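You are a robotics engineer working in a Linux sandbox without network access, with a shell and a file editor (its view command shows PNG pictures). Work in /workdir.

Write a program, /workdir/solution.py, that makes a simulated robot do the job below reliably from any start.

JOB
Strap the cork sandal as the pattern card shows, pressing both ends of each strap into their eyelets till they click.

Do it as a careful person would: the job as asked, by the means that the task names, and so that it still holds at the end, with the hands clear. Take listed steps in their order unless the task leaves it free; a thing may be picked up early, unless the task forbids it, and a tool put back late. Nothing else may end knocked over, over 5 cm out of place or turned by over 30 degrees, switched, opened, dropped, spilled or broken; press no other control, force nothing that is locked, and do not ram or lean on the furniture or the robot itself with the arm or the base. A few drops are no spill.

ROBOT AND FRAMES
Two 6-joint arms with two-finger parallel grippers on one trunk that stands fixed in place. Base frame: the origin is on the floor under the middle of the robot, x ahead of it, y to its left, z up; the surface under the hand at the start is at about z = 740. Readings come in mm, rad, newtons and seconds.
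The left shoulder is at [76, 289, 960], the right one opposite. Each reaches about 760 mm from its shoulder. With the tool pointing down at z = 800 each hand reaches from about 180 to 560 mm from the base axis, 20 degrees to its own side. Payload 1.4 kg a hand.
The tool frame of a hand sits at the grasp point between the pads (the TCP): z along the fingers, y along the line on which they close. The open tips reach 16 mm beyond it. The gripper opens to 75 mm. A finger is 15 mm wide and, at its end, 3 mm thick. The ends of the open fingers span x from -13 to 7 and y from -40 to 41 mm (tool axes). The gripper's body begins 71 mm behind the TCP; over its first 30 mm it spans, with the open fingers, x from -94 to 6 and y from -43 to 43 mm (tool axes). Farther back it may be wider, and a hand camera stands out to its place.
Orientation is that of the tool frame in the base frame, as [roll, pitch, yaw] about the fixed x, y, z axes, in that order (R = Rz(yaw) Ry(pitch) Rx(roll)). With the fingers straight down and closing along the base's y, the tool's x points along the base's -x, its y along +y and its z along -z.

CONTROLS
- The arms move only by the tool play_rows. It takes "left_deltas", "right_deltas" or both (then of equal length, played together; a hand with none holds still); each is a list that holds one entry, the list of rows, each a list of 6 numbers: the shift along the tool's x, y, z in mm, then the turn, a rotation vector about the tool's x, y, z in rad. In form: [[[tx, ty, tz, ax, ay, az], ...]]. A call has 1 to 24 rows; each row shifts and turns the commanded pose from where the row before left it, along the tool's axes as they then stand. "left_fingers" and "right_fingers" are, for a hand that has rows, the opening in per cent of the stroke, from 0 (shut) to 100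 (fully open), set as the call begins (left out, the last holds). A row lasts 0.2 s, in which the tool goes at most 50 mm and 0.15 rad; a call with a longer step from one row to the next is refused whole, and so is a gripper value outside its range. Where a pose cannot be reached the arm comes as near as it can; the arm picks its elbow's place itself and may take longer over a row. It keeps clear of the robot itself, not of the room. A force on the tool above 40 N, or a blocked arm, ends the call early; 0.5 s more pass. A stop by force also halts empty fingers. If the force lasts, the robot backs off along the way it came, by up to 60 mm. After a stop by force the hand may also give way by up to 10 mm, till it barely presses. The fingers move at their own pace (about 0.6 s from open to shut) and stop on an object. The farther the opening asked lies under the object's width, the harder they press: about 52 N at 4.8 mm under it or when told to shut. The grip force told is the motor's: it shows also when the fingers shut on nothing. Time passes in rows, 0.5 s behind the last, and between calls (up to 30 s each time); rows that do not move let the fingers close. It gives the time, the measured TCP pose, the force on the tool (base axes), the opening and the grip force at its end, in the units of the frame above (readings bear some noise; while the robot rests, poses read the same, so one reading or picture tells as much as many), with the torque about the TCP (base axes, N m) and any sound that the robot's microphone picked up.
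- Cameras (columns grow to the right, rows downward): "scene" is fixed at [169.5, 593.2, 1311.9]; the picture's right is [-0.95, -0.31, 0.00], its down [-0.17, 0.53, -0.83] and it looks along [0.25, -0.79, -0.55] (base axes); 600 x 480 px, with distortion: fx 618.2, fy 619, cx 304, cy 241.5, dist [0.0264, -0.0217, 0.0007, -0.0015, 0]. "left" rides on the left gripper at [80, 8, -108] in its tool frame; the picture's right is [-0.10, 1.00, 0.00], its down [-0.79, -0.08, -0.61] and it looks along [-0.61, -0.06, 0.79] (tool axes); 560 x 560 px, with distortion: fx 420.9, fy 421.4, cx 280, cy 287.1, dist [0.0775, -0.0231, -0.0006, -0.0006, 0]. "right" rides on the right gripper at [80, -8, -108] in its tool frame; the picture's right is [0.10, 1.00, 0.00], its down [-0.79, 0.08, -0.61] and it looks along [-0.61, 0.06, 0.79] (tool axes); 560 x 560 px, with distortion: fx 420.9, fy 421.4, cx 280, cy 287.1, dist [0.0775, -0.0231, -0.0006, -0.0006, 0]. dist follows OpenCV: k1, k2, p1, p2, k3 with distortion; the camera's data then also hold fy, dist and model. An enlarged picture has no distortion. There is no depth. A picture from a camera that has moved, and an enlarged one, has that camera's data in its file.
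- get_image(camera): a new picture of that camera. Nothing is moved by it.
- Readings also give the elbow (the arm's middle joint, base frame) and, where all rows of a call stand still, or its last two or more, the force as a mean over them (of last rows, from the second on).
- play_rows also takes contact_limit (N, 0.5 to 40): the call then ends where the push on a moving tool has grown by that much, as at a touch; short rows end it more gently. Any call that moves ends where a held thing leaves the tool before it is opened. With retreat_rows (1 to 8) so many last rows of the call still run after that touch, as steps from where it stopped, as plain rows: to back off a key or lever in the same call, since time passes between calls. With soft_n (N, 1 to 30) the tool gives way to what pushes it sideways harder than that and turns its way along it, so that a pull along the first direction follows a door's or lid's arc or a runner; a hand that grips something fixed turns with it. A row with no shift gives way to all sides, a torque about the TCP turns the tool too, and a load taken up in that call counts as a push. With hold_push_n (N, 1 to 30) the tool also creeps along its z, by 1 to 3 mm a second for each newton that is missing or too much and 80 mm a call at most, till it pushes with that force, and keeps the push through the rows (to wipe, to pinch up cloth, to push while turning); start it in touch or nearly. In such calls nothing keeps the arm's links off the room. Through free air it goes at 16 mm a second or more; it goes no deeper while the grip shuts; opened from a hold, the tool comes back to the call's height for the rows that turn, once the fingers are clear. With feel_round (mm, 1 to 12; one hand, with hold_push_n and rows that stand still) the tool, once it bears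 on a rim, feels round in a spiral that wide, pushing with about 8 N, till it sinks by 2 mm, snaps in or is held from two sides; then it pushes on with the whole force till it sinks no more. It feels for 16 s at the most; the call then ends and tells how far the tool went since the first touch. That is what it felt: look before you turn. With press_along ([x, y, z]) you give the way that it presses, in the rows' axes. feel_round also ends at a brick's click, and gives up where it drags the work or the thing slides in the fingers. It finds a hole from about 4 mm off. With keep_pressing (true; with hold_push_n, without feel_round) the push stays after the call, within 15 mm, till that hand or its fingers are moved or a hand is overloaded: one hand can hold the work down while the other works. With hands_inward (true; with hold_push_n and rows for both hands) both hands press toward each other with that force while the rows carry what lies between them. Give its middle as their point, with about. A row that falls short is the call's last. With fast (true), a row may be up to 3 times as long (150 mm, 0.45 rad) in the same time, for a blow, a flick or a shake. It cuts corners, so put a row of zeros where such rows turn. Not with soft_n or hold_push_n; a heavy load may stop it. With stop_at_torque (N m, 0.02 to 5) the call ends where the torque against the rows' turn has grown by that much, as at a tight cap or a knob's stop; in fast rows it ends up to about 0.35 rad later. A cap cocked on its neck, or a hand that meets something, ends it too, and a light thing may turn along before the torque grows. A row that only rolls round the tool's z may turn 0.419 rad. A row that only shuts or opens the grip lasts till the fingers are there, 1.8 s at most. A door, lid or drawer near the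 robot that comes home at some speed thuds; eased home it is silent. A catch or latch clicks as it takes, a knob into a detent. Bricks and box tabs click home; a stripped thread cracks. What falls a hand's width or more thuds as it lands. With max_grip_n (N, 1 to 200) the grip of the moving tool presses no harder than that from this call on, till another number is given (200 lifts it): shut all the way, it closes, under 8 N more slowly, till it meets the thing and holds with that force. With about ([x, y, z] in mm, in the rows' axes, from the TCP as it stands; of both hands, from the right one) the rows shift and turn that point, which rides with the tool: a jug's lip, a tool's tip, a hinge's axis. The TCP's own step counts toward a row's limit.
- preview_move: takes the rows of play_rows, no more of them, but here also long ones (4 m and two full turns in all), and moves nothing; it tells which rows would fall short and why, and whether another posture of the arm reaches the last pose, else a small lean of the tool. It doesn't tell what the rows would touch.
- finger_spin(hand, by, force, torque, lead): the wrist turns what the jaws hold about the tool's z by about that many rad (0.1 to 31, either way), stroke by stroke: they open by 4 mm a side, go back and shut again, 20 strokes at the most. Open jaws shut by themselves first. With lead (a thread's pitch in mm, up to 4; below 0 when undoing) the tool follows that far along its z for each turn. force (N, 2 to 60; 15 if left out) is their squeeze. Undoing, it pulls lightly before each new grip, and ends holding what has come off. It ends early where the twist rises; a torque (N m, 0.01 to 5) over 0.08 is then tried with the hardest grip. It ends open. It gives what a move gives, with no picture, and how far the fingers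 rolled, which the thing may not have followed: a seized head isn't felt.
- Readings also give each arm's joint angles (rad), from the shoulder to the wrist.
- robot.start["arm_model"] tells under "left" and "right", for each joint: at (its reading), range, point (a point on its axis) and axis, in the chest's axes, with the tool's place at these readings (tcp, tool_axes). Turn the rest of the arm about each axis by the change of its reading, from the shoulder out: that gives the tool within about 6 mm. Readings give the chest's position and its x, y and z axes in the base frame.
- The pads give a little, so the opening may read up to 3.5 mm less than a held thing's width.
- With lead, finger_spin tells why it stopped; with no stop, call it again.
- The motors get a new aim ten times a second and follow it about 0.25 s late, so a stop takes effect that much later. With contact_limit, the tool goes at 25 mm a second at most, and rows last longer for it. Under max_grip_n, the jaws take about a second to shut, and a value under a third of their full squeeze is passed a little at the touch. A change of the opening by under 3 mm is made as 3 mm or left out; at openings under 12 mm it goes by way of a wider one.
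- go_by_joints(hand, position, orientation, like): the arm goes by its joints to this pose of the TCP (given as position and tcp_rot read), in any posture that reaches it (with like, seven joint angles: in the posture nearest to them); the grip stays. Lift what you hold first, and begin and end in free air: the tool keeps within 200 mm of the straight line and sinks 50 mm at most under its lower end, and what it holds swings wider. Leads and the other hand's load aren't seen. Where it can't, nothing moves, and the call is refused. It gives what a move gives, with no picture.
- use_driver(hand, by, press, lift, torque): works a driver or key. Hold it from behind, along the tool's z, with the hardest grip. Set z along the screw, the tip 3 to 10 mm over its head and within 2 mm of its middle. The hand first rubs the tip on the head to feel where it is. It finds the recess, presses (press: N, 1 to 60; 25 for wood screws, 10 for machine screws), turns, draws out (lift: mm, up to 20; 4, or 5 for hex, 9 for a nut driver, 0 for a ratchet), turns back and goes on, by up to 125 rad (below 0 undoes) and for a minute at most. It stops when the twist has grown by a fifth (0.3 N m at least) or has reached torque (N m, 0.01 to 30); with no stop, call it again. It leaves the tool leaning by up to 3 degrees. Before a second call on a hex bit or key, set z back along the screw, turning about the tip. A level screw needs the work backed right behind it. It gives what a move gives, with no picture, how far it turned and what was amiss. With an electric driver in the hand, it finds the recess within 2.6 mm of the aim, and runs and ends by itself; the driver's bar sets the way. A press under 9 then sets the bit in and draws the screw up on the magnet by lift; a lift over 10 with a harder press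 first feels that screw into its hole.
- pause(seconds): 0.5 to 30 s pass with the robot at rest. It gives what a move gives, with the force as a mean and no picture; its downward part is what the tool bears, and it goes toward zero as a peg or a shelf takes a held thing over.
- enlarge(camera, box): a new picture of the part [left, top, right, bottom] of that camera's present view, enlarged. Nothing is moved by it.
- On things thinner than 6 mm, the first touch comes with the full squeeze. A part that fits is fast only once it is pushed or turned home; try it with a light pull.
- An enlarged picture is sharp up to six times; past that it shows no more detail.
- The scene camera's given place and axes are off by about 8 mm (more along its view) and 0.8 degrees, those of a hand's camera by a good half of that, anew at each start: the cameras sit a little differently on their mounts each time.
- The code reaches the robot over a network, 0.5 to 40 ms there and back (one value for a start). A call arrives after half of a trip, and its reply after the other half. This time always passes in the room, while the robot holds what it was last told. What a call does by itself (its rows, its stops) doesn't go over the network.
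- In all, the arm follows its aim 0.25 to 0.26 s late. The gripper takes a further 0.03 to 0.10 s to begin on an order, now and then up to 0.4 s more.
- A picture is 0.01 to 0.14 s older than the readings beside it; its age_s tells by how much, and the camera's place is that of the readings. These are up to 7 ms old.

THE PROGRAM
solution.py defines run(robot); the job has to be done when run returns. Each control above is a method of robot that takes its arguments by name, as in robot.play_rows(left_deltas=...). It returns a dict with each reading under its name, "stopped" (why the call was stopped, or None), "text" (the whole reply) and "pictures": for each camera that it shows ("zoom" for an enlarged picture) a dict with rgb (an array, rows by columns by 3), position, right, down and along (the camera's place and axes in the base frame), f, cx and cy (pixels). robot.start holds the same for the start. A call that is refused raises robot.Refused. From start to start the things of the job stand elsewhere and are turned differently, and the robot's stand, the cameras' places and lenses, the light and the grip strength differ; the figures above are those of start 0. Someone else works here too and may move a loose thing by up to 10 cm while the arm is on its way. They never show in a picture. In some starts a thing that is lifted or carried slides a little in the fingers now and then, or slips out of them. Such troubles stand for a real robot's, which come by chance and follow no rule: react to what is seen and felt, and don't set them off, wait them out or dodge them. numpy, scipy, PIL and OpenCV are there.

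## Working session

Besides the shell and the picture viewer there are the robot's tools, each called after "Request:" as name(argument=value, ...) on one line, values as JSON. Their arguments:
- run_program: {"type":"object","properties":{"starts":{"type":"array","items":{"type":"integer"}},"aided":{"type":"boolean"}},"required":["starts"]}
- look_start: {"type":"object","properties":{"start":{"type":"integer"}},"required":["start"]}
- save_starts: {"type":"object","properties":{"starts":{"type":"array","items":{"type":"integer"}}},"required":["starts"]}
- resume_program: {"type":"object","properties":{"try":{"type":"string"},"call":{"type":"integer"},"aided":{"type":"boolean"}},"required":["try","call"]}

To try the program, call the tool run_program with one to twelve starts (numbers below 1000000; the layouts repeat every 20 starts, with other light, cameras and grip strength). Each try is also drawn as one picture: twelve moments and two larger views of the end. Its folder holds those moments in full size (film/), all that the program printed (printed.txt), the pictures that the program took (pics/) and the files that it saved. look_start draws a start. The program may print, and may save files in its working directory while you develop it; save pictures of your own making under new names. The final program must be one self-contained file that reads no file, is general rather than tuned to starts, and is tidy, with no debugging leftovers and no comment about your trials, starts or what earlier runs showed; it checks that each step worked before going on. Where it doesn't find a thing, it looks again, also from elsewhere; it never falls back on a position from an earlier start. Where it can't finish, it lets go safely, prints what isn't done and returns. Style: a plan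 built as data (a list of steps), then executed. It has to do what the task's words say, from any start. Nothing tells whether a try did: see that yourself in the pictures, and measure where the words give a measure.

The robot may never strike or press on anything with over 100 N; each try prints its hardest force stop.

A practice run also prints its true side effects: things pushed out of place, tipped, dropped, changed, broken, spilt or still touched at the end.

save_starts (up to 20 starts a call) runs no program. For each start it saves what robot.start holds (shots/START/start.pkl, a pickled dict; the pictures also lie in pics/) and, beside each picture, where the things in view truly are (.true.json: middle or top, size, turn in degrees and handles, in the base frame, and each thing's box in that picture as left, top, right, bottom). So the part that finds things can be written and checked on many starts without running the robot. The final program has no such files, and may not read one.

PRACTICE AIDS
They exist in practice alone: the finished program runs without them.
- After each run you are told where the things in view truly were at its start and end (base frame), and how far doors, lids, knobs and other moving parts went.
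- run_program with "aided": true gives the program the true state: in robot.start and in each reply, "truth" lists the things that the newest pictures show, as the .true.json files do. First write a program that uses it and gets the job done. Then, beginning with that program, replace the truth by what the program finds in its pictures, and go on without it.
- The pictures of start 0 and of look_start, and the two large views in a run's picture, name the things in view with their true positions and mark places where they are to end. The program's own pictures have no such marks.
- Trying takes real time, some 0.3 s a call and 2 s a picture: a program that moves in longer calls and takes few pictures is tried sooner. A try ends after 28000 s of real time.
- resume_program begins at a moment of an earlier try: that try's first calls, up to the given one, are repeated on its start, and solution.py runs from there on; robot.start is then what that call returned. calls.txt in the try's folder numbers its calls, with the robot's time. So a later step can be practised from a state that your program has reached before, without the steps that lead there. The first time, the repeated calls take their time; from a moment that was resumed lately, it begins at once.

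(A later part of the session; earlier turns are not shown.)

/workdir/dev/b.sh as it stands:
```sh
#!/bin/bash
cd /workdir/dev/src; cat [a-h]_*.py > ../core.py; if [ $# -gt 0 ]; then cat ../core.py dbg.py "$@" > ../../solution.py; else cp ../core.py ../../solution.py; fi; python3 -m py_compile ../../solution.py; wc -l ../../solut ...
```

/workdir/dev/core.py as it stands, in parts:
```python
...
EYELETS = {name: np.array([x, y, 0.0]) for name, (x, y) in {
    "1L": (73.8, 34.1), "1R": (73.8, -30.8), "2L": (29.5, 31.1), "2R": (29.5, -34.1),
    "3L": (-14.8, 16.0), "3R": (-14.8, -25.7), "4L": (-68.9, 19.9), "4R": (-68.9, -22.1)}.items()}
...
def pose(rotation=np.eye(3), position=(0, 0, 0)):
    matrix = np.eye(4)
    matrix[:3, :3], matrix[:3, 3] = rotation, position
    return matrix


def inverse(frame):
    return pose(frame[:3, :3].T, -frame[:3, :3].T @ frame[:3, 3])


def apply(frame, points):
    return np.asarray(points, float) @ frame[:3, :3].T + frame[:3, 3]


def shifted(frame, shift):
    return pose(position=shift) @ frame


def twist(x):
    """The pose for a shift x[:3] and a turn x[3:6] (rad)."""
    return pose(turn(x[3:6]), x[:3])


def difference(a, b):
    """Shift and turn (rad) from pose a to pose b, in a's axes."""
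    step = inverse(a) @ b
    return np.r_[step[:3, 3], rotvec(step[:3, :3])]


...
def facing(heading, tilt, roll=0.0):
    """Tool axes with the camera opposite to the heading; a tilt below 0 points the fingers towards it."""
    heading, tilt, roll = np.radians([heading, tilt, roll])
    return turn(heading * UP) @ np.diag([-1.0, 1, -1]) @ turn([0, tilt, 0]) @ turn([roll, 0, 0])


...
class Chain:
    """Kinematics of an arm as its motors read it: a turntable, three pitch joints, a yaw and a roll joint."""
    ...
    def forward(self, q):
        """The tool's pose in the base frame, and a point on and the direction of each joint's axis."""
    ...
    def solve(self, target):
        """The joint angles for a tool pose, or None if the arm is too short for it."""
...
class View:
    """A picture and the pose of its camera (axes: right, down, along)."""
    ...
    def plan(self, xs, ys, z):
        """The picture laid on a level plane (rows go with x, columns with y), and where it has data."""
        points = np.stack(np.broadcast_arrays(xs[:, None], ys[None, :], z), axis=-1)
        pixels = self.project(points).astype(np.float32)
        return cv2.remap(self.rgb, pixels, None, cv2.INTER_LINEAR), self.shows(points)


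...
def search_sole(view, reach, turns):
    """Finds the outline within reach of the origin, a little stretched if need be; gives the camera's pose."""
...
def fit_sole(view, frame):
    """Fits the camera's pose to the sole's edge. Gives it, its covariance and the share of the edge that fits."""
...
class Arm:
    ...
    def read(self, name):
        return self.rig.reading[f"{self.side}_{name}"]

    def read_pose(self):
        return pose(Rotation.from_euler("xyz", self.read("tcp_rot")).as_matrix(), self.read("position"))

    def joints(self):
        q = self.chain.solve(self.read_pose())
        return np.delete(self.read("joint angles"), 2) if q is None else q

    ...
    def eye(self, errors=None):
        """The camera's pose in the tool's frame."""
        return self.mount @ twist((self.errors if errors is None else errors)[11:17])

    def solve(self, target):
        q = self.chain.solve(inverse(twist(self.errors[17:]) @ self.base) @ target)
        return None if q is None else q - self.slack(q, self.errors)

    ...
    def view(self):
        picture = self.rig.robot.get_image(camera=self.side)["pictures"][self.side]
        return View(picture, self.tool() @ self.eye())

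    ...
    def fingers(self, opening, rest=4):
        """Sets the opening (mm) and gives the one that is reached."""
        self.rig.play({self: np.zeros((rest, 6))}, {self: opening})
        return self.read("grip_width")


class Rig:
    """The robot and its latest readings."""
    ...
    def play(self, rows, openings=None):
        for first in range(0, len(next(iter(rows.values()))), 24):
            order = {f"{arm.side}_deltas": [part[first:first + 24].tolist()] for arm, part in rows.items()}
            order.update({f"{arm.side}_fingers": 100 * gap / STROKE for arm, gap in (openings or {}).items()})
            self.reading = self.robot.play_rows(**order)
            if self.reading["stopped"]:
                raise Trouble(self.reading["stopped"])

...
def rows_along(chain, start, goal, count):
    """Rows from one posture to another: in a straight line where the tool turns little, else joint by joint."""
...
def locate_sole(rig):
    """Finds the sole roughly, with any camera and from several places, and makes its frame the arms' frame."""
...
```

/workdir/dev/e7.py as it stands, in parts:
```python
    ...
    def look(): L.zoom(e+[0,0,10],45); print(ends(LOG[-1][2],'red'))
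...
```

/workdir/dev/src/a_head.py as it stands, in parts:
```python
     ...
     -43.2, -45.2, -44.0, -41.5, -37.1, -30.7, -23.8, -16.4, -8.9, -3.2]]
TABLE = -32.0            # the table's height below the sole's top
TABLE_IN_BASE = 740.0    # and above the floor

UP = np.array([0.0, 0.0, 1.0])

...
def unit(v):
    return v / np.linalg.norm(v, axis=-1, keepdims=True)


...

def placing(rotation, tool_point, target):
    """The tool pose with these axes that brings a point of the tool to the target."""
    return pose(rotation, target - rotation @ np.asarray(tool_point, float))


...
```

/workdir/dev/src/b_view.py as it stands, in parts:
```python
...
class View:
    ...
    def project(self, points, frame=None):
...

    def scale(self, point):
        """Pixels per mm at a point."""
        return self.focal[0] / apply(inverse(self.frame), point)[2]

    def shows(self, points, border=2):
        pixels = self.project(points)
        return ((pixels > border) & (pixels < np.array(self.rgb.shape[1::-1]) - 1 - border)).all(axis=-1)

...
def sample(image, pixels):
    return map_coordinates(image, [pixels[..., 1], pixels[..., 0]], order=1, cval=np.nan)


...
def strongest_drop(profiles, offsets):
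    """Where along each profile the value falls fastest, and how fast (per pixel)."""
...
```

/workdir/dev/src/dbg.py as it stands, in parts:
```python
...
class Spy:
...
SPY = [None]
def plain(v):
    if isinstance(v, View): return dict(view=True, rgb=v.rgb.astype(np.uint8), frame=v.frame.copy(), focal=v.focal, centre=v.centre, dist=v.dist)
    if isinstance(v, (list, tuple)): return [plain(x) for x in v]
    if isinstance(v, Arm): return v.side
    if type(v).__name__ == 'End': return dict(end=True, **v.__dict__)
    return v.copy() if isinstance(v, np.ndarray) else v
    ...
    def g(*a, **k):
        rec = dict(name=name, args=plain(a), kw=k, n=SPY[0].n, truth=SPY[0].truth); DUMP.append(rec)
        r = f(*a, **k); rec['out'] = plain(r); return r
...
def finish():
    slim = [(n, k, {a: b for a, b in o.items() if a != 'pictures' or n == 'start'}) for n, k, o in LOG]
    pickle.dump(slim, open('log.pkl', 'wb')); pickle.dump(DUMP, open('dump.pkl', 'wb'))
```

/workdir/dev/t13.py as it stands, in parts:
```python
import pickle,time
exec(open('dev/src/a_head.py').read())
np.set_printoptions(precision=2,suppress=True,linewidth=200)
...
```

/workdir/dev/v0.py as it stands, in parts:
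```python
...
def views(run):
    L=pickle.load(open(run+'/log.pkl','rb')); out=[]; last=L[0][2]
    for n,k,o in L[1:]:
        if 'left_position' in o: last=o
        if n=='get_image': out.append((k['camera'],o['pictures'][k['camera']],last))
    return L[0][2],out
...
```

```bash
cd /workdir && ls runs/007_start0/pics runs/009_start0/pics runs/010_start0/pics runs/012_start0/pics runs/013_start9/pics | grep -v json | tr '\n' ' '; cat dev/mont.py; python3 dev/mont.py -s 400 -c 4 $(ls runs/009_start0/pics/*.png | tail -8) $(ls runs/013_start9/pics/*zoom*.png)
```

```text
runs/007_start0/pics: 000_left.png 000_right.png 000_scene.png 012_zoom.png 014_zoom.png 017_left.png 021_right.png 022_zoom.png 025_zoom.png 028_left.png 031_scene.png  runs/009_start0/pics: 000_left.png 000_right.png 000_scene.png 012_zoom.png 014_zoom.png 017_left.png 021_right.png 022_zoom.png 027_right.png 028_zoom.png 029_zoom.png 033_zoom.png 038_zoom.png 043_zoom.png 047_zoom.png 052_zoom.png 056_zoom.png 061_zoom.png 066_zoom.png 067_zoom.png 071_left.png 074_scene.png  runs/010_start0/pics: 036_zoom.png 039_zoom.png 042_zoom.png 046_zoom.png 049_zoom.png 053_zoom.png 056_zoom.png 059_zoom.png 063_zoom.png 066_zoom.png 070_zoom.png 073_zoom.png  runs/012_start0/pics: 000_left.png 000_right.png 000_scene.png 010_zoom.png 019_zoom.png 024_zoom.png 028_zoom.png 030_zoom.png 032_zoom.png 035_zoom.png 038_zoom.png 042_zoom.png 045_zoom.png 049_zoom.png 052_zoom.png 056_zoom.png 059_zoom.png 063_zoom.png 066_zoom.png 071_zoom.png 074_zoom.png  runs/013_start9/pics: 000_left.png 000_right.png 000_scene.png 004_left.png 006_left.png 009_left.png 011_left.png 015_left.png 017_left.png 020_left.png 022_left.png 024_left.png 025_zoom.png 028_left.png 029_zoom.png 034_right.png 036_right.png 039_right.png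 041_right.png 045_right.png 048_right.png 050_right.png 054_right.png 057_right.png 058_zoom.png 060_right.png 061_zoom.png import sys
from PIL import Image, ImageDraw
def mont(files,out,cols=3,size=560,rot=False):
    ims=[Image.open(f).convert('RGB') for f in files]
    rows=(len(ims)+cols-1)//cols
    W=Image.new('RGB',(cols*size,rows*size))
    for i,(f,im) in enumerate(zip(files,ims)):
        k=size/max(im.size); im=im.resize((int(im.size[0]*k),int(im.size[1]*k)),Image.LANCZOS)
        if rot: im=im.rotate(180)
        ImageDraw.Draw(im).text((5,5),f.split('/')[-1],fill='red')
        W.paste(im,((i%cols)*size,(i//cols)*size))
    W.save(out)
if __name__=='__main__':
    a=sys.argv[1:]; cols=3;size=560;rot=False
    while a[0].startswith('-'):
        if a[0]=='-c': cols=int(a[1]); a=a[2:]
        elif a[0]=='-s': size=int(a[1]); a=a[2:]
        elif a[0]=='-r': rot=True; a=a[1:]
    mont(a,'/workdir/view/m.png',cols,size,rot)
```

View /workdir/view/m.png

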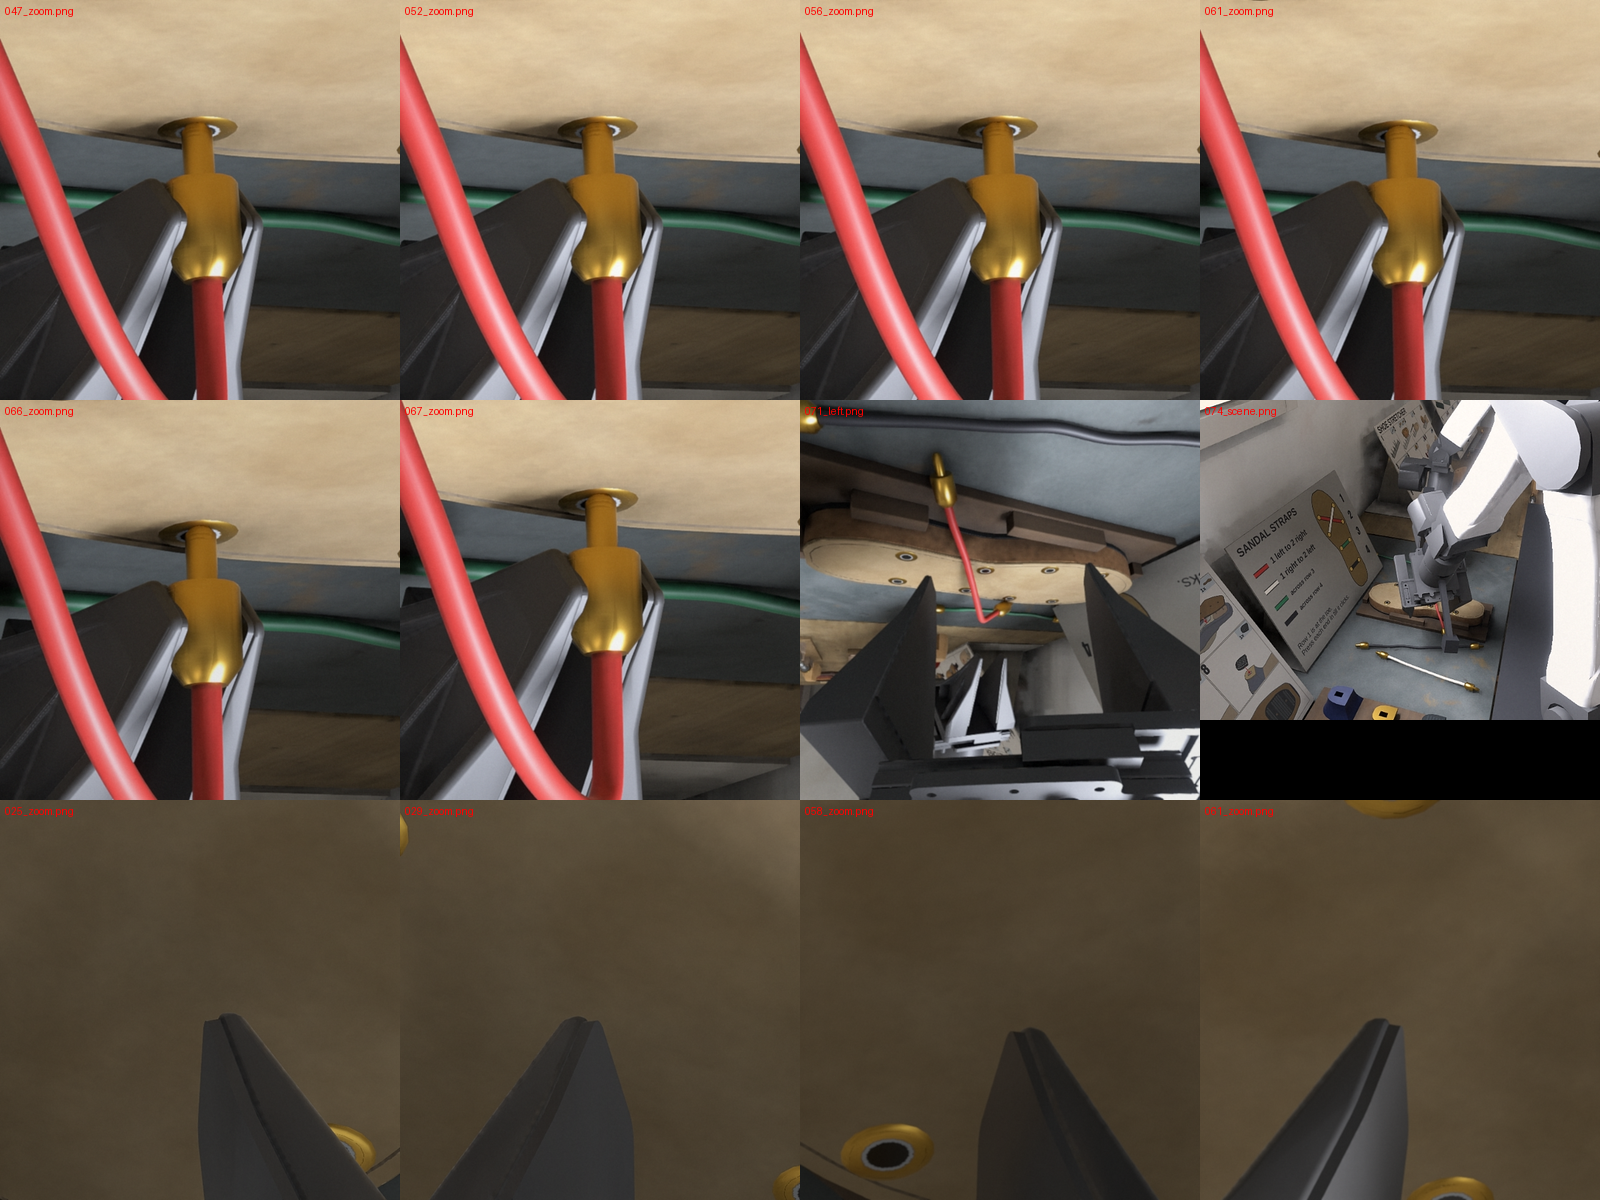

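```bash
cd /workdir && cat > dev/t16.py <<'EOF'
import pickle,sys
exec(open('dev/core.py').read())
np.set_printoptions(precision=2,suppress=True,linewidth=200)
P=lambda o,h:pose(Rotation.from_euler('xyz',o[h+'_tcp_rot']).as_matrix(),o[h+'_position'])
for run in sys.argv[1:]:
  L=pickle.load(open(run+'/log.pkl','rb')); last=L[0][2]
  for h in('left','right'):
    C=Chain(L[0][2],h); cmd=P(L[0][2],h); E=[];Dq=[]
    for n,k,o in L:
        if n!='play_rows' or h+'_deltas' not in k: continue
        for r in k[h+'_deltas'][0]: prev=cmd; cmd=cmd@twist(np.array(r))
        if np.linalg.norm(difference(cmd,P(o,h))[:3])>6: cmd=P(o,h); continue
        E.append((C.solve(cmd)-C.solve(P(o,h)))*1000); Dq.append(np.sign(C.solve(cmd)-C.solve(prev)))
    E=np.array(E);Dq=np.array(Dq)
    print(run,h,len(E),'trail',(E*Dq).mean(0),'sd',(E*Dq).std(0),'mean',E.mean(0))
print(np.c_[E,Dq][:12])
EOF
python3 dev/t16.py runs/015_start2 runs/013_start9
```

```text
runs/015_start2 left 7 trail [-0.97  1.88  4.93  2.49  5.81  3.24] sd [5.06 5.11 5.62 7.54 3.48 6.15] mean [ 2.66  0.92 -3.81  1.06  1.01  4.26]
runs/015_start2 right 30 trail [0.39 2.94 0.81 3.19 4.84 6.35] sd [3.23 3.43 4.8  4.19 3.13 4.41] mean [-0.91 -0.46 -1.33  0.84 -1.76 -3.16]
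runs/013_start9 left 14 trail [0.12 2.64 2.63 5.64 4.13 5.25] sd [ 2.15  5.   10.35  7.47  2.81  3.64] mean [-1.13  1.1  -4.07  3.18  0.36 -2.79]
runs/013_start9 right 15 trail [0.79 3.17 3.02 4.1  4.82 6.02] sd [ 2.19  6.22 10.17  7.83  4.01  4.25] mean [ 0.2   3.24 -3.02 -0.29 -1.7  -0.45]
[[ -4.96   0.75   4.93  -9.15  -7.03 -10.48  -1.    -1.     1.    -1.    -1.    -1.  ]
 [  1.21   6.76  -6.32  -7.63  -7.83   4.04   1.     1.    -1.    -1.    -1.     1.  ]
 [ -0.53  -4.6    3.05  -8.67   3.5   -5.88   1.    -1.     1.    -1.     1.    -1.  ]
 [ -0.55  18.34 -27.48  20.74  -6.86  -9.17  -1.     1.    -1.     1.    -1.    -1.  ]
 [  0.18   0.52  -4.25   2.93   7.02  -0.19   1.    -1.     1.    -1.     1.    -1.  ]
 [  3.54   5.19  -4.42   3.82  -0.19   9.69  -1.    -1.     1.     1.    -1.     1.  ]
 [  1.17   1.64   0.95  -4.25  -8.     3.89   1.     1.    -1.    -1.    -1.     1.  ]
 [  2.46  10.67 -12.96   9.4    5.18   7.4    1.     1.    -1.     1.     1.     1.  ]
 [ -0.49   0.6   11.89 -10.21 -10.29  -5.33  -1.     1.    -1.     1.    -1.    -1.  ]
 [ -3.42  -3.47  -1.33  -2.9    0.29  -9.83  -1.    -1.     1.    -1.     1.    -1.  ]
 [  0.67  11.13 -19.07  11.47   3.28  10.31   1.     1.    -1.    -1.     1.     1.  ]
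 [  1.76   4.81  -5.13   6.24  -7.46  -6.66  -1.     1.    -1.     1.    -1.    -1.  ]]
```

```bash
cd /workdir && cat > dev/src/x2.py <<'EOF'
def run(robot):
    robot = SPY[0] = Spy(robot); rig = Rig(robot); L,R=rig.left,rig.right
    rng=np.random.default_rng(0)
    cmd={a:a.read_pose() for a in (L,R)}
    def way(a,poses):
        rig.play({a:np.array([difference(p,q) for p,q in zip([cmd[a]]+poses,poses)])}); cmd[a]=poses[-1]
    def go(a,t):
        for count in itertools.count(1):
            r=rows_along(a.chain,a.chain.solve(cmd[a]),a.chain.solve(t),count)
            if np.linalg.norm(r.reshape(-1,2,3)/[[35],[0.12]],axis=2).max()<=1: break
        rig.play({a:r}); cmd[a]=t
    def err(a,t): return np.r_[a.read_pose()[:3,3]-t[:3,3],(a.joints()-a.chain.solve(t))*1000]
    try:
        locate_sole(rig); S=inverse(L.base)
        go(R,pose(facing(0,-10),[300,-400,970]))
        T=S@pose(facing(60,20),[0,45,60]); go(L,T); print(err(L,T)); way(L,[T]*3); print(err(L,T)); way(L,[T]*3); print(err(L,T))
        q0=L.chain.solve(T)
        for j in range(6):
            out=[]
            for s in [4,8,12,16,12,8,4,0,-4,-8,-12,-8,-4,0]:
                way(L,[L.chain.forward(q0+np.eye(6)[j]*s/1000)[0]]*2); out.append((L.joints()-q0)[j]*1000)
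            print('joint',j,np.round(out,1))
        A=np.array([6,6,8,12,12,12])/1000
        for mode in ('plain','dither1','dither2'):
            for i in range(5):
                t=shifted(T,rng.normal(0,6,3)); q=L.chain.solve(t)
                if mode=='plain': way(L,[t]*3)
                else:
                    n=1 if mode=='dither1' else 2
                    way(L,[t]+[L.chain.forward(q+A*k*(-1)**m)[0] for m,k in enumerate(np.linspace(1.3,0,10)) for _ in range(n)]+[t])
                print(mode,err(L,t))
        for i,d in enumerate(([0,15,0],[0,-15,0],[15,0,0],[-15,0,0],[0,0,15],[0,0,-15],[0,15,0])):
            way(L,[shifted(T,d)]*2); way(L,[T]*3); v=L.view(); f,c,sh=fit_sole(v,search_sole(v,30,[0,-3,3]) if i==0 else f)
            p=apply(inverse(f),[20,0,0]); w=apply(v.frame,p); print(d,round(sh,2),w,err(L,T))
    except Exception: traceback.print_exc()
    finish()
EOF
dev/b.sh x2.py
```

```text
618 ../../solution.py
```

Request:
run_program(starts=[9])

```text
start 9: the program ran to its end; ended at 148 s after 124 calls; force stops 0; side effects: none; picture: runs/016_start9/film.png
truly, at the start (base frame, mm): red strap middle [425.0, -52.0, 744.0]; red strap end middle [346.0, -63.0, 746.0], turned -82.0 degrees; red strap end middle [503.0, -41.0, 746.0], turned -82.0 degrees; white strap middle [408.0, 228.0, 744.0]; white strap end middle [322.0, 208.0, 746.0], turned -77.0 degrees; white strap end middle [494.0, 248.0, 746.0], turned -77.0 degrees; green strap middle [437.0, -161.0, 744.0]; green strap end middle [340.0, -177.0, 746.0], turned -80.0 degrees; green strap end middle [533.0, -144.0, 746.0], turned -80.0 degrees; black strap middle [426.0, 159.0, 743.0]; black strap end middle [315.0, 153.0, 746.0], turned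 -87.0 degrees; black strap end middle [536.0, 165.0, 746.0], turned -87.0 degrees; heel tip middle [346.0, 314.0, 762.0], turned 180.0 degrees; heel plate middle [424.0, 314.0, 759.0], turned 180.0 degrees; cork sandal sole middle [435.0, 31.0, 760.0], turned 0.0 degrees; cork filler middle [357.0, 402.0, 759.0], turned -180.0 degrees
truly, at the end (base frame, mm): red strap middle [425.0, -52.0, 744.0]; red strap end middle [346.0, -63.0, 746.0], turned -82.0 degrees; red strap end middle [503.0, -41.0, 746.0], turned -82.0 degrees; white strap middle [408.0, 228.0, 744.0]; white strap end middle [322.0, 208.0, 746.0], turned -77.0 degrees; white strap end middle [494.0, 248.0, 746.0], turned -77.0 degrees; green strap middle [437.0, -161.0, 744.0]; green strap end middle [340.0, -177.0, 746.0], turned -80.0 degrees; green strap end middle [533.0, -144.0, 746.0], turned -80.0 degrees; black strap middle [426.0, 159.0, 743.0]; black strap end middle [315.0, 153.0, 746.0], turned -87.0 degrees; black strap end middle [536.0, 165.0, 746.0], turned -87.0 degrees; cork sandal sole middle [435.0, 31.0, 760.0], turned 0.0 degrees; pattern card middle [668.0, -48.0, 860.0], turned -90.0 degrees; heel plate middle [424.0, 314.0, 759.0], turned 180.0 degrees; block heel middle [499.0, 314.0, 764.0], turned 180.0 degrees
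[ 0.    0.88 -0.2   1.06 -2.3   1.44 -0.68  8.98 -2.83]
[-0.8   1.18 -0.7   0.49 -3.06  5.79 -1.86  7.5  -3.21]
[-0.8   1.28 -0.7   0.29 -3.17  6.01 -1.89  7.52 -3.42]
joint 0 [ 2.5  5.6 12.3 15.3 13.7 11.4  5.3  2.3 -1.9 -5.6 -9.8 -8.1 -4.1 -1. ]
joint 1 [ 0.5  1.8  1.  14.  14.3  7.5  7.5  5.5  0.1 -0.1 -6.8 -6.8 -7.   1.5]
joint 2 [  6.7  17.2  14.6  14.8  11.3  13.8   6.8  -7.    6.1  -5.3 -19.7  -9.6   2.8   1.5]
joint 3 [ -1.   -2.3   4.1   5.2   7.4  12.8  14.1  -5.8  -4.2 -14.2 -11.4 -14.7 -13.9  -3.2]
joint 4 [ 0.3  5.5  5.1  9.   9.  10.2 10.2  4.5  1.2 -0.9 -3.8 -3.8 -3.8 -1.9]
joint 5 [ 1.9  2.   6.   7.2  7.4  6.8  6.7  1.1  1.1 -1.3 -6.2 -6.2 -4.8 -5.6]
plain [ 0.75 -0.03 -0.84 -1.23  1.74  0.92 -6.17 -2.86 -6.18]
plain [ 1.18  0.1   0.13 -1.8   1.67 -2.95 -2.39 -2.88 -5.72]
plain [ 0.78 -0.7  -0.18 -0.19 -1.65  4.51 -7.84 -3.25  6.55]
plain [-0.    0.12 -3.65 -1.06 11.08 -3.7  -1.76 -2.77 -4.39]
plain [-0.55  0.09 -1.62 -0.64  6.09 -2.68  2.08 -2.8  -3.96]
dither1 [-1.    0.15 -1.5   0.66  1.2   4.06 -1.95  0.82 -0.11]
dither1 [ 0.84 -0.17  1.17  0.32 -0.42 -4.96  2.28  1.35 -2.07]
dither1 [-0.19  0.27 -0.21 -0.37 -0.77  2.27 -1.44  0.08 -1.88]
dither1 [ 0.58 -0.38  0.36  0.94  0.87 -4.01  1.52  1.74  1.79]
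dither1 [ 0.24  0.13 -0.32 -0.45  0.46  0.43 -1.82 -0.15 -1.62]
dither2 [-0.54  0.04 -0.14 -0.44 -3.01  7.   -4.61 -2.13  2.05]
dither2 [ 0.66  0.19  0.87 -0.85  0.78 -5.07  3.5  -0.13 -2.04]
dither2 [ 0.93  0.36 -0.4  -1.4   3.28 -4.45  0.9   0.   -0.85]
dither2 [ -0.46  -0.66  -0.98   1.42  -3.62  10.69 -10.41  -0.68   2.82]
dither2 [ 0.33 -0.01  0.51 -0.61 -0.73 -0.38 -0.18 -1.3   0.23]
[0, 15, 0] 0.3 [  1.44   0.86 -11.52] [ 0.2   0.38  1.4  -1.43 -0.34 -4.35  5.33 -1.84 -4.95]
[0, -15, 0] 0.62 [ 7.93  4.44 -2.88] [-0.3   0.58 -1.1  -1.76  7.37 -7.39  9.24 -1.92  4.07]
[15, 0, 0] 0.63 [ 6.94  2.01 -2.78] [ 0.1   1.18 -3.   -2.9  10.19 -5.32  2.52 -1.25 -4.82]
[-15, 0, 0] 0.31 [ 7.    2.89 12.46] [ 1.4  -0.12 -0.2  -1.1   0.83 -0.86 -4.49 -0.99  3.66]
[0, 0, 15] 0.33 [ 7.4   3.12 12.  ] [  1.3    0.58   1.3   -2.71   2.93 -10.05   7.99  -1.79   0.35]
[0, 0, -15] 0.61 [ 7.32  3.42 -2.54] [-0.4   0.08 -3.6  -0.27  6.92  2.82 -5.62 -1.02  1.56]
[0, 15, 0] 0.61 [ 6.53  2.65 -3.35] [ 0.1   0.38  0.6  -1.36 -3.86  5.05 -4.59 -1.8  -4.47]
```

```bash
cd /workdir && python3 - <<'EOF'
s=open('dev/src/x2.py').read()
a=s.index("        for j in range(6):"); b=s.index("    except Exception")
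s=s[:a]+'''        for rep in range(2):
          for j in range(6):
            for sg in (1,-1):
                way(L,[L.chain.forward(q0+np.eye(6)[j]*sg*k)[0] for k in (0.02,0.04,0.04,0.02,0,0,0)]); v=L.view(); DUMP.append(dict(j=j,sg=sg,v=plain(v),q=L.joints(),eye=L.eye(),base=L.base))
          T=S@pose(facing(-40,-35),[0,25,50]); go(L,T); q0=L.chain.solve(T)
'''+s[b:]
open('dev/src/x2.py','w').write(s)
EOF
dev/b.sh x2.py
```

```text
606 ../../solution.py
```

Request:
run_program(starts=[9])

```text
start 9: the program ran to its end; ended at 62 s after 54 calls; force stops 0; side effects: none; picture: runs/017_start9/film.png
truly, at the start (base frame, mm): red strap middle [425.0, -52.0, 744.0]; red strap end middle [346.0, -63.0, 746.0], turned -82.0 degrees; red strap end middle [503.0, -41.0, 746.0], turned -82.0 degrees; white strap middle [408.0, 228.0, 744.0]; white strap end middle [322.0, 208.0, 746.0], turned -77.0 degrees; white strap end middle [494.0, 248.0, 746.0], turned -77.0 degrees; green strap middle [437.0, -161.0, 744.0]; green strap end middle [340.0, -177.0, 746.0], turned -80.0 degrees; green strap end middle [533.0, -144.0, 746.0], turned -80.0 degrees; black strap middle [426.0, 159.0, 743.0]; black strap end middle [315.0, 153.0, 746.0], turned -87.0 degrees; black strap end middle [536.0, 165.0, 746.0], turned -87.0 degrees; heel tip middle [346.0, 314.0, 762.0], turned 180.0 degrees; heel plate middle [424.0, 314.0, 759.0], turned 180.0 degrees; cork sandal sole middle [435.0, 31.0, 760.0], turned 0.0 degrees; cork filler middle [357.0, 402.0, 759.0], turned -180.0 degrees
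truly, at the end (base frame, mm): red strap middle [425.0, -52.0, 744.0]; red strap end middle [346.0, -63.0, 746.0], turned -82.0 degrees; red strap end middle [503.0, -41.0, 746.0], turned -82.0 degrees; white strap middle [408.0, 228.0, 744.0]; white strap end middle [322.0, 208.0, 746.0], turned -77.0 degrees; white strap end middle [494.0, 248.0, 746.0], turned -77.0 degrees; green strap middle [437.0, -161.0, 744.0]; green strap end middle [340.0, -177.0, 746.0], turned -80.0 degrees; green strap end middle [533.0, -144.0, 746.0], turned -80.0 degrees; black strap middle [426.0, 159.0, 743.0]; black strap end middle [315.0, 153.0, 746.0], turned -87.0 degrees; black strap end middle [536.0, 165.0, 746.0], turned -87.0 degrees; cork sandal sole middle [435.0, 31.0, 760.0], turned 0.0 degrees; pattern card middle [668.0, -48.0, 860.0], turned -90.0 degrees; heel plate middle [424.0, 314.0, 759.0], turned 180.0 degrees; block heel middle [499.0, 314.0, 764.0], turned 180.0 degrees
[-0.8   0.88 -0.3   1.75 -3.53  4.2  -0.4   9.42 -2.77]
[-0.5   0.78 -0.2   1.59 -4.38  5.31 -2.67  8.94 -2.27]
[-0.4   0.78 -0.2   1.53 -3.94  4.5  -2.27  8.94 -2.34]
```

```bash
cd /workdir && cat > dev/off.py <<'EOF'
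import pickle,sys,glob,json,time
exec(open('/workdir/dev/core.py').read())
np.set_printoptions(precision=2,suppress=True,linewidth=200)
def V(d):
    v=View.__new__(View); v.rgb=d['rgb'].astype(np.float32); v.frame=d['frame'].copy(); v.focal=d['focal']; v.centre=d['centre']; v.dist=d['dist']; return v
def load(run): return pickle.load(open(f'/workdir/runs/{run}/dump.pkl','rb'))
def log(run): return pickle.load(open(f'/workdir/runs/{run}/log.pkl','rb'))
def sheet(ims,cols=4,size=400,out='/workdir/view/m.png'):
    rows=(len(ims)+cols-1)//cols; W=np.zeros((rows*size,cols*size,3),np.uint8)
    for i,im in enumerate(ims):
        im=np.clip(im,0,255).astype(np.uint8)
        if im.ndim==2: im=np.dstack([im]*3)
        k=size/max(im.shape[:2]); im=cv2.resize(im,None,fx=k,fy=k,interpolation=cv2.INTER_AREA if k<1 else cv2.INTER_LINEAR)[:size,:size]
        W[i//cols*size:i//cols*size+im.shape[0],i%cols*size:i%cols*size+im.shape[1]]=im
    cv2.imwrite(out,W[...,::-1])
def dots(im,px,col=(0,255,255),r=1):
    for p in np.reshape(px,(-1,2)):
        if np.isfinite(p).all(): cv2.circle(im,tuple(int(x) for x in np.rint(np.clip(p,-5000,5000)*16)),int(r*16),col,-1,cv2.LINE_AA,4)
    return im
def label(im,t,col=(255,0,255)): cv2.putText(im,t,(5,22),0,0.7,col,2); return im
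EOF
cat > dev/t17.py <<'EOF'
exec(open('dev/off.py').read())
D=load('017_start9'); 
for grp,pt in ((D[:12],[15,0,0]),(D[12:],[0,25,0])):
    ref=None; f=None
    for d in grp:
        v=V(d['v'])
        if f is None: f0,c,sh=fit_sole(v,search_sole(v,30,[0,-3,3])); corr=f0@inverse(v.frame); f=1
        v.frame=corr@v.frame
        xs=np.arange(-50,50,.25)+pt[0]; ys=np.arange(-45,25,.25)
        im,k=v.plan(xs,ys,0.); g=im[...,2].copy()
        res=[]
        if ref is None: ref=g; ims=[im]
        for e in ('2R','3R','3L'):
            i,j=int((EYELETS[e][0]-xs[0])*4),int((EYELETS[e][1]-ys[0])*4)
            t=ref[i-30:i+30,j-30:j+30]; 
            if t.shape!=(60,60): continue
            m=cv2.matchTemplate(g[max(i-45,0):i+45,max(j-45,0):j+45],t,cv2.TM_CCOEFF_NORMED); m=cv2.resize(m,None,fx=5,fy=5,interpolation=cv2.INTER_CUBIC)
            _,s,_,(c,r)=cv2.minMaxLoc(m); res+= [((r-2)/5-15)/4,((c-2)/5-15)/4,s]
        print(d['j'],d['sg'],np.array(res),round(sh,2))
    print()
sheet([V(D[0]['v']).rgb,V(D[12]['v']).rgb],2,560)
EOF
python3 dev/t17.py
```

```text
0 1 [ 0.   -0.5   1.    0.05 -0.05  1.   -0.05  0.05  1.  ] 0.36
0 -1 [-1.6  -1.7   0.99 -1.4  -1.2   1.   -1.4  -1.35  1.  ] 0.36
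1 1 [-0.9  -1.8   0.99 -0.9  -1.3   0.99 -1.1  -1.15  0.99] 0.36
1 -1 [-1.85 -2.    0.99 -1.65 -1.4   1.   -1.55 -1.65  1.  ] 0.36
2 1 [-0.65 -1.85  0.99 -0.65 -1.3   1.   -0.7  -1.2   0.99] 0.36
2 -1 [-0.1  -1.1   0.99 -0.1  -0.6   1.   -0.15 -0.65  1.  ] 0.36
3 1 [-0.1  -0.4   0.99 -0.1   0.1   1.   -0.1  -0.05  0.99] 0.36
3 -1 [-0.2  -1.15  0.99 -0.25 -0.7   0.99 -0.35 -0.7   0.99] 0.36
4 1 [-0.55 -1.15  0.99 -0.45 -0.7   1.   -0.6  -0.7   0.99] 0.36
4 -1 [-1.05 -1.05  0.98 -0.9  -0.6   1.   -0.9  -0.65  1.  ] 0.36
5 1 [-0.6  -1.6   0.99 -0.6  -1.1   1.   -0.6  -1.1   0.99] 0.36
5 -1 [-0.9  -0.85  1.   -0.9  -0.4   1.   -0.9  -0.6   0.99] 0.36

0 1 [ 0.  -0.5  1.   0.   0.   1.   0.   0.   1. ] 0.55
0 -1 [-1.35 -1.6   0.97 -1.15 -0.95  0.97 -1.   -1.1   0.99] 0.55
1 1 [-1.05 -2.05  0.92 -0.95 -1.4   0.97 -0.8  -1.35  0.98] 0.55
1 -1 [-1.3  -0.1   0.96 -0.9   0.35  0.98 -0.8   0.1   0.98] 0.55
2 1 [-2.1  -1.15  0.93 -1.65 -0.65  0.96 -1.4  -0.9   0.98] 0.55
2 -1 [-0.85 -0.9   0.94 -0.6  -0.55  0.97 -0.55 -0.6   0.99] 0.55
3 1 [-1.55 -0.5   0.93 -1.1  -0.1   0.96 -0.95 -0.35  0.97] 0.55
3 -1 [-0.7  -0.1   0.92 -0.4   0.3   0.96 -0.35  0.2   0.98] 0.55
4 1 [-0.2  -1.55  0.97 -0.2  -0.9   0.98 -0.15 -0.85  0.99] 0.55
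4 -1 [-0.35 -0.4   0.96 -0.15  0.05  0.97 -0.15 -0.1   0.98] 0.55
5 1 [-0.85 -1.05  0.95 -0.65 -0.6   0.98 -0.55 -0.65  0.98] 0.55
5 -1 [-1.   -0.85  0.91 -0.7  -0.45  0.96 -0.65 -0.5   0.98] 0.55
```

View /workdir/view/m.png

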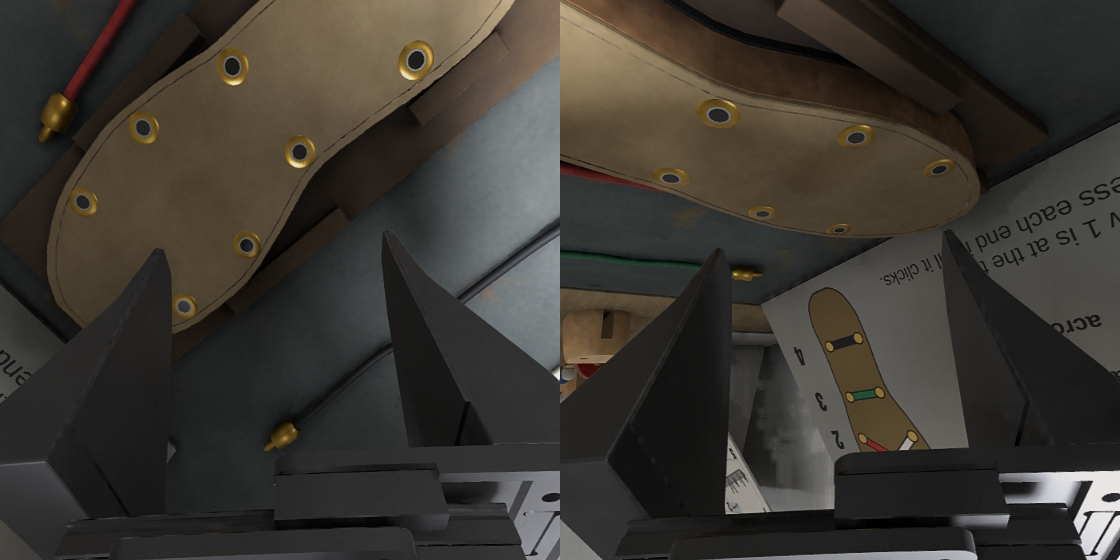

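```bash
cd /workdir && python3 - <<'EOF'
s=open('dev/src/a_head.py').read()
s=s.replace('''def placing(''','''def pointing(axis, position):
    """A pose whose z is the given direction."""
    axis = unit(axis)
    side = unit(np.cross(axis, np.eye(3)[np.argmin(np.abs(axis))]))
    return pose(np.c_[side, np.cross(axis, side), axis], position)


def placing(''')
s=s.replace('''TABLE = -32.0 ''','''RING_TOP = 0.5           # the height of an eyelet's ring
TABLE = -32.0 ''')
s=s.replace('''UP = np.array''','''# A strap's brass end, with the origin in its middle and z to the pin's tip: (z, radius) of its two parts.
PIN = [(13, 1.6), (12.3, 2.25), (3, 2.25)]
BARREL = [(3, 5.6), (2.6, 6), (-9, 6), (-13, 3.5)]
PIN_TIP = np.array([0, 0, 13.0])
HOME = 3.0               # the height of an end's middle once it has snapped in

UP = np.array''')
open('dev/src/a_head.py','w').write(s)
s=open('dev/src/b_view.py').read()
s=s.replace('''    def scale(self''','''    def rays(self, pixels):
        """The directions in which pixels look."""
        lens = np.array([[self.focal[0], 0, self.centre[0]], [0, self.focal[1], self.centre[1]], [0, 0, 1]])
        flat = cv2.undistortPoints(np.array(pixels, float).reshape(-1, 1, 2), lens, np.array(self.dist, float))[:, 0]
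        return unit(np.c_[flat, np.ones(len(flat))]) @ self.frame[:3, :3].T

    def scale(self''')
open('dev/src/b_view.py','w').write(s)
EOF
cat > dev/src/c_see.py <<'EOF'


def brass(rgb):
    """How yellow a colour is: about 0.75 on brass, 0.3 on cork and 0 on the table, the straps and the fingers."""
    return np.maximum(rgb[..., :2].min(axis=-1) - rgb[..., 2], 0) / (rgb[..., 1] + 10)


def find_fingertip(view, tip):
    """The pixel of a finger's inner tip corner, seen against the cork, or None."""
    scale, (column, row) = view.scale(tip), view.project(tip)
    smooth = cv2.GaussianBlur(view.rgb, (0, 0), 1.5)
    warmth = (smooth[..., 0] - smooth[..., 2]) / (smooth[..., 0] + smooth[..., 2] + 20)
    behind = np.median(warmth[:max(int(row - 6 * scale), 10)])
    finger = np.percentile(warmth[int(row + 6 * scale):], 5)
    grey = cv2.morphologyEx(np.uint8(warmth < 0.6 * behind + 0.4 * finger), cv2.MORPH_OPEN, np.ones((5, 5)))
    _, labels = cv2.connectedComponents(grey)
    if behind - finger < 0.05 or not labels[-1].any():
        return None
    mask = labels == np.bincount(labels[-1][labels[-1] > 0]).argmax()
    top = mask.any(axis=1).argmax()
    if abs(top - row) > 8 * scale:
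        return None
    near, far = (np.flatnonzero(mask[int(top + depth * scale)]) for depth in (1.0, 4.0))
    inner = near[0] if tip[1] > 0 else near[-1]
    if abs(inner - column) > 10 * scale or not 1.5 < len(near) / scale < 4.5 or len(far) / scale > 7.5:
        return None
    return np.array([inner, top], float)


def find_ring(view, place, reach, hidden):
    """Where an empty eyelet near a place seems to lie, or None; hidden is a mask of pixels not to rely on."""
    pitch, half = 0.2, 40
    span = np.arange(-half - int(reach / pitch), half + int(reach / pitch) + 1) * pitch
    points = np.stack(np.broadcast_arrays(place[0] + span[:, None], place[1] + span, RING_TOP), axis=-1)
    if not view.shows(points[half:-half, half:-half]).all():
        return None
    image, known = view.plan(place[0] + span, place[1] + span, RING_TOP)
    known &= np.nan_to_num(sample(hidden, view.project(points))) < 0.5
    radius = np.hypot(*np.mgrid[-half:half + 1, -half:half + 1]) * pitch
    channels = [(brass(image), np.interp(radius, [3.5, 3.9, 6.3, 6.7], [0, 0.75, 0.75, 0.3])),
                (image[..., 1], np.interp(radius, [2.6, 3.0, 3.5, 3.9], [0.2, 1.1, 1.1, 0.9]))]
    weight, disc = known.astype(np.float32), np.float32(radius < half * pitch)

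    def summed(a, b):
        return cv2.matchTemplate(np.float32(a * weight), np.float32(b * disc), cv2.TM_CCORR)

    count, match = summed(1, 1) + 1e-6, 0
    for seen, model in channels:
        seen = seen - seen.mean()
        mean_seen, mean_model = summed(seen, 1) / count, summed(1, model) / count
        spread = (summed(seen ** 2, 1) / count - mean_seen ** 2) * (summed(1, model ** 2) / count - mean_model ** 2)
        match += (summed(seen, model) / count - mean_seen * mean_model) / np.sqrt(np.maximum(spread, 1e-9)) / 2
    match *= count > 0.55 * disc.sum()
    row, column = np.unravel_index(match.argmax(), match.shape)
    if match[row, column] < 0.6 or not 0 < min(row, column) <= max(row, column) < len(match) - 1:
        return None
    return points[row + half, column + half]


def brass_spots(view):
    """The middles of the brass patches in a picture."""
    mask = np.uint8(brass(cv2.GaussianBlur(view.rgb, (0, 0), 1.0)) > 0.5)
    _, _, stats, middles = cv2.connectedComponentsWithStats(cv2.morphologyEx(mask, cv2.MORPH_CLOSE, np.ones((3, 3))))
    return middles[(stats[:, cv2.CC_STAT_AREA] > 20) & (stats[:, cv2.CC_STAT_AREA] < 4000)]


def crossings(first, second):
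    """The places at which the rays to brass patches in two views meet."""
    spots = brass_spots(first), brass_spots(second)
    if min(len(part) for part in spots) == 0:
        return []
    places, a, b = [], first.frame[:3, 3], second.frame[:3, 3]
    for u, v in itertools.product(first.rays(spots[0]), second.rays(spots[1])):
        s, t = np.linalg.lstsq(np.c_[u, -v], b - a, rcond=None)[0]
        if min(s, t) > 60 and np.linalg.norm(a + s * u - b - t * v) < 7:
            places.append((a + s * u + b + t * v) / 2)
    return places


def search_end(views, place, lying=False):
    """The pose near a place in which an end covers the brass in the views best, and the worst view's score."""
    inside = [(z, 0) for z in (-11, -7, -3, 1, 5, 7, 9, 11)] + [(z, r) for z in (-8, -3, 1.5) for r in (-4.3, 4.3)]
    outside = [(16, 0), (-16, 0)] + [(z, side * r) for side in (1, -1)
                                     for z, r in ((-14, 6), (-8, 8), (-3, 8), (2, 8), (5.5, 4.6), (9, 4.3), (12, 4.3))]
    lengthwise, sideways = np.array(inside + outside).T[:, :, None]
    signs = np.r_[np.full(len(inside), 1 / len(inside)), np.full(len(outside), -1 / len(outside))]
    images = [np.clip(cv2.GaussianBlur(brass(view.rgb), (0, 0), 0.5 * view.scale(place)) * 2.5 - 0.6, 0, 1)
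              for view in views]
    free = np.array([1, 1, 0 if lying else 1])
    random = np.random.default_rng(0)
    middles, axes = np.tile(place, (30, 1)), random.normal(size=(30, 3)) * free
    for shift, swing in ((3, 3), (2, 0.4), (1.2, 0.25), (0.7, 0.15), (0.4, 0.08)):
        middles = np.repeat(middles, 40, axis=0) + shift * random.normal(size=(1200, 3)) * free
        axes = unit(np.repeat(axes, 40, axis=0) + swing * random.normal(size=(1200, 3)) * free)
        scores = []
        for view, image in zip(views, images):
            across = unit(np.cross(axes, middles - view.frame[:3, 3]))
            points = middles[:, None] + lengthwise * axes[:, None] + sideways * across[:, None]
            scores.append(np.nan_to_num(sample(image, view.project(points))) @ signs)
        best = np.argsort(-np.sum(scores, axis=0))[:30]
        middles, axes, score = middles[best], axes[best], np.min(scores, axis=0)[best[0]]
    return pointing(axes[0], middles[0]), score


def strap_colour(views, end):
    """The colour of the cord that leaves an end."""
    def colour(lengths, radii):
        points = apply(end, [(r * np.cos(a), r * np.sin(a), z) for z in lengths for r in radii for a in (0, 2, 4)])
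        seen = np.vstack([np.stack([sample(view.rgb[..., c], view.project(points)) for c in range(3)], axis=-1)
                          for view in views])
        return np.median(np.nan_to_num(seen), axis=0) + 5

    (red, green, _), metal = colour(range(-22, -15), [1.0]), colour(range(-8, 2), [2.0, 4.0])
    if red > 1.6 * green:
        return "red"
    if green > 1.35 * red:
        return "green"
    return "white" if green > metal[1] else "black"


END_PARTS = [np.array([(r * np.cos(a), r * np.sin(a), z) for z, r in part for a in np.arange(48) * np.pi / 24])
             for part in (PIN, BARREL)]


def silhouette(view, end):
    """Points of an end (in its frame) along its outline in a view, and the outline's normals there."""
    hulls = [part[cv2.convexHull(np.float32(view.project(apply(end, part))), returnPoints=False)[:, 0]]
             for part in END_PARTS]
    scale, points, normals = view.scale(end[:3, 3]), [], []
    for hull, other in zip(hulls, hulls[::-1]):
        loop = np.vstack([hull, hull[:1]])
        run = np.r_[0, np.cumsum(np.linalg.norm(np.diff(view.project(apply(end, loop)), axis=0), axis=1))]
        spaced = np.stack([np.interp(np.arange(0, run[-1], 0.7 * scale), run, c) for c in loop.T], axis=1)
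        pixels, border = view.project(apply(end, spaced)), np.float32(view.project(apply(end, other)))
        normal = unit(np.roll(pixels, -1, axis=0) - np.roll(pixels, 1, axis=0)) @ [[0, 1], [-1, 0]]
        normal *= np.sign(np.sum(normal * (pixels - pixels.mean(axis=0)), axis=1))[:, None]
        outer = np.array([cv2.pointPolygonTest(border, tuple(pixel), True) < -0.6 * scale for pixel in pixels])
        points.append(spaced[outer])
        normals.append(normal[outer])
    return np.vstack(points), np.vstack(normals)


def fit_end(views, guess, doubts, prior, hides=None, reaches=(2.5, 1.6, 1.0, 0.8)):
    """Fits an end to its outline in the views. Gives its pose and, for each view, the length of outline that fits.

    doubts: by how many mm each view may be off; prior(end): further residuals; hides(view, points): which
    points of the outline can't be seen.
    """
    def moved(x):
        return guess @ twist(np.r_[x[:5], 0])

    def slid(x, index):
        return views[index].frame @ pose(position=np.r_[x[5 + 2 * index:7 + 2 * index] * doubts[index], 0])

    scales = [view.scale(guess[:3, 3]) for view in views]
    images = [cv2.GaussianBlur(brass(view.rgb), (0, 0), max(0.6, 0.1 * scale)) for view, scale in zip(views, scales)]
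    x = np.zeros(5 + 2 * len(views))
    for reach in reaches:
        edges = []
        for index, (view, image, scale) in enumerate(zip(views, images, scales)):
            points, normals = silhouette(view, moved(x))
            pixels = view.project(apply(moved(x), points), slid(x, index))
            offsets = np.arange(-1, 1.001, 0.1 / reach) * max(reach * scale, 2.5)
            profiles = sample(image, pixels[:, None] + normals[:, None] * offsets[:, None])
            place, strength = strongest_drop(profiles, offsets)
            seen = (strength * max(0.6 * scale, 2.5) > 0.15) & (np.nan_to_num(profiles).max(axis=1) > 0.45)
            if hides:
                seen &= ~hides(view, apply(moved(x), points))
            edges.append((points[seen], normals[seen], (pixels + normals * place[:, None])[seen]))

        def gaps(x):
            return [np.sum((view.project(apply(moved(x), points), slid(x, index)) - edge) * normals, axis=1) / scale
                    for index, (view, scale, (points, normals, edge)) in enumerate(zip(views, scales, edges))]

        def misfit(x):
            gap, soft = np.concatenate(gaps(x)), reach / 4
            return np.r_[np.sign(gap) * np.sqrt(np.log1p((gap / soft) ** 2)) * soft / 0.3, x[5:], prior(moved(x))]

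        x = least_squares(misfit, x, x_scale=np.r_[1, 1, 1, 0.1, 0.1, np.ones(len(x) - 5)], ftol=1e-4).x
    return moved(x), [0.7 * np.sum(np.abs(gap) < max(0.3, 0.7 / scale)) for gap, scale in zip(gaps(x), scales)]
EOF
dev/b.sh; cat > dev/t18.py <<'EOF'
exec(open('dev/off.py').read())
D=load('013_start9'); ims=[]
for d in D:
    if d['name']=='find_fingertip':
        v=V(d['args'][0]); tip=d['args'][1]; p=find_fingertip(v,tip); print(p,v.project(tip),v.scale(tip))
        im=v.rgb.astype(np.uint8).copy(); dots(im,v.project(tip),(255,0,0),3)
        if p is not None: dots(im,p,r=3)
        ims.append(im[140:420,140:420])
D=load('017_start9')
for d in (D[0],D[12]):
    v=V(d['v']); v.frame,c,sh=fit_sole(v,search_sole(v,30,[0,-3,3]))
    im=v.rgb.astype(np.uint8).copy()
    for e,p in EYELETS.items():
        t=time.time(); r=find_ring(v,p,4,np.zeros(v.rgb.shape[:2])); print(e,None if r is None else r-p,time.time()-t)
        if r is not None: dots(im,v.project(r))
    ims.append(im); ims.append(brass(v.rgb)*255)
sheet(ims)
EOF
python3 dev/t18.py
```

```text
745 ../../solution.py
[285. 298.] [282.29 283.29] 17.823061203316833
[284. 304.] [280.07 283.29] 17.220313375650953
[291. 319.] [285.12 282.68] 16.27702245036683
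[284. 306.] [283.07 283.87] 16.81370741029973
1L None 0.011947870254516602
1R [-1.8 -1.   0.5] 0.012011289596557617
2L [-3.   2.4  0.5] 0.012496709823608398
2R [-3.8 -2.2  0.5] 0.011699438095092773
3L None 0.011926651000976562
3R None 0.011820554733276367
4L None 0.011783123016357422
4R None 0.0004725456237792969
1L [-0.4  0.   0.5] 0.010962486267089844
1R [0.  0.  0.5] 0.01111149787902832
2L [-0.6 -0.4  0.5] 0.011096715927124023
2R [-0.2 -0.2  0.5] 0.01114654541015625
3L [-0.6 -0.6  0.5] 0.010946512222290039
3R [-0.4 -0.2  0.5] 0.010898828506469727
4L None 0.0003440380096435547
4R None 0.000286102294921875
```

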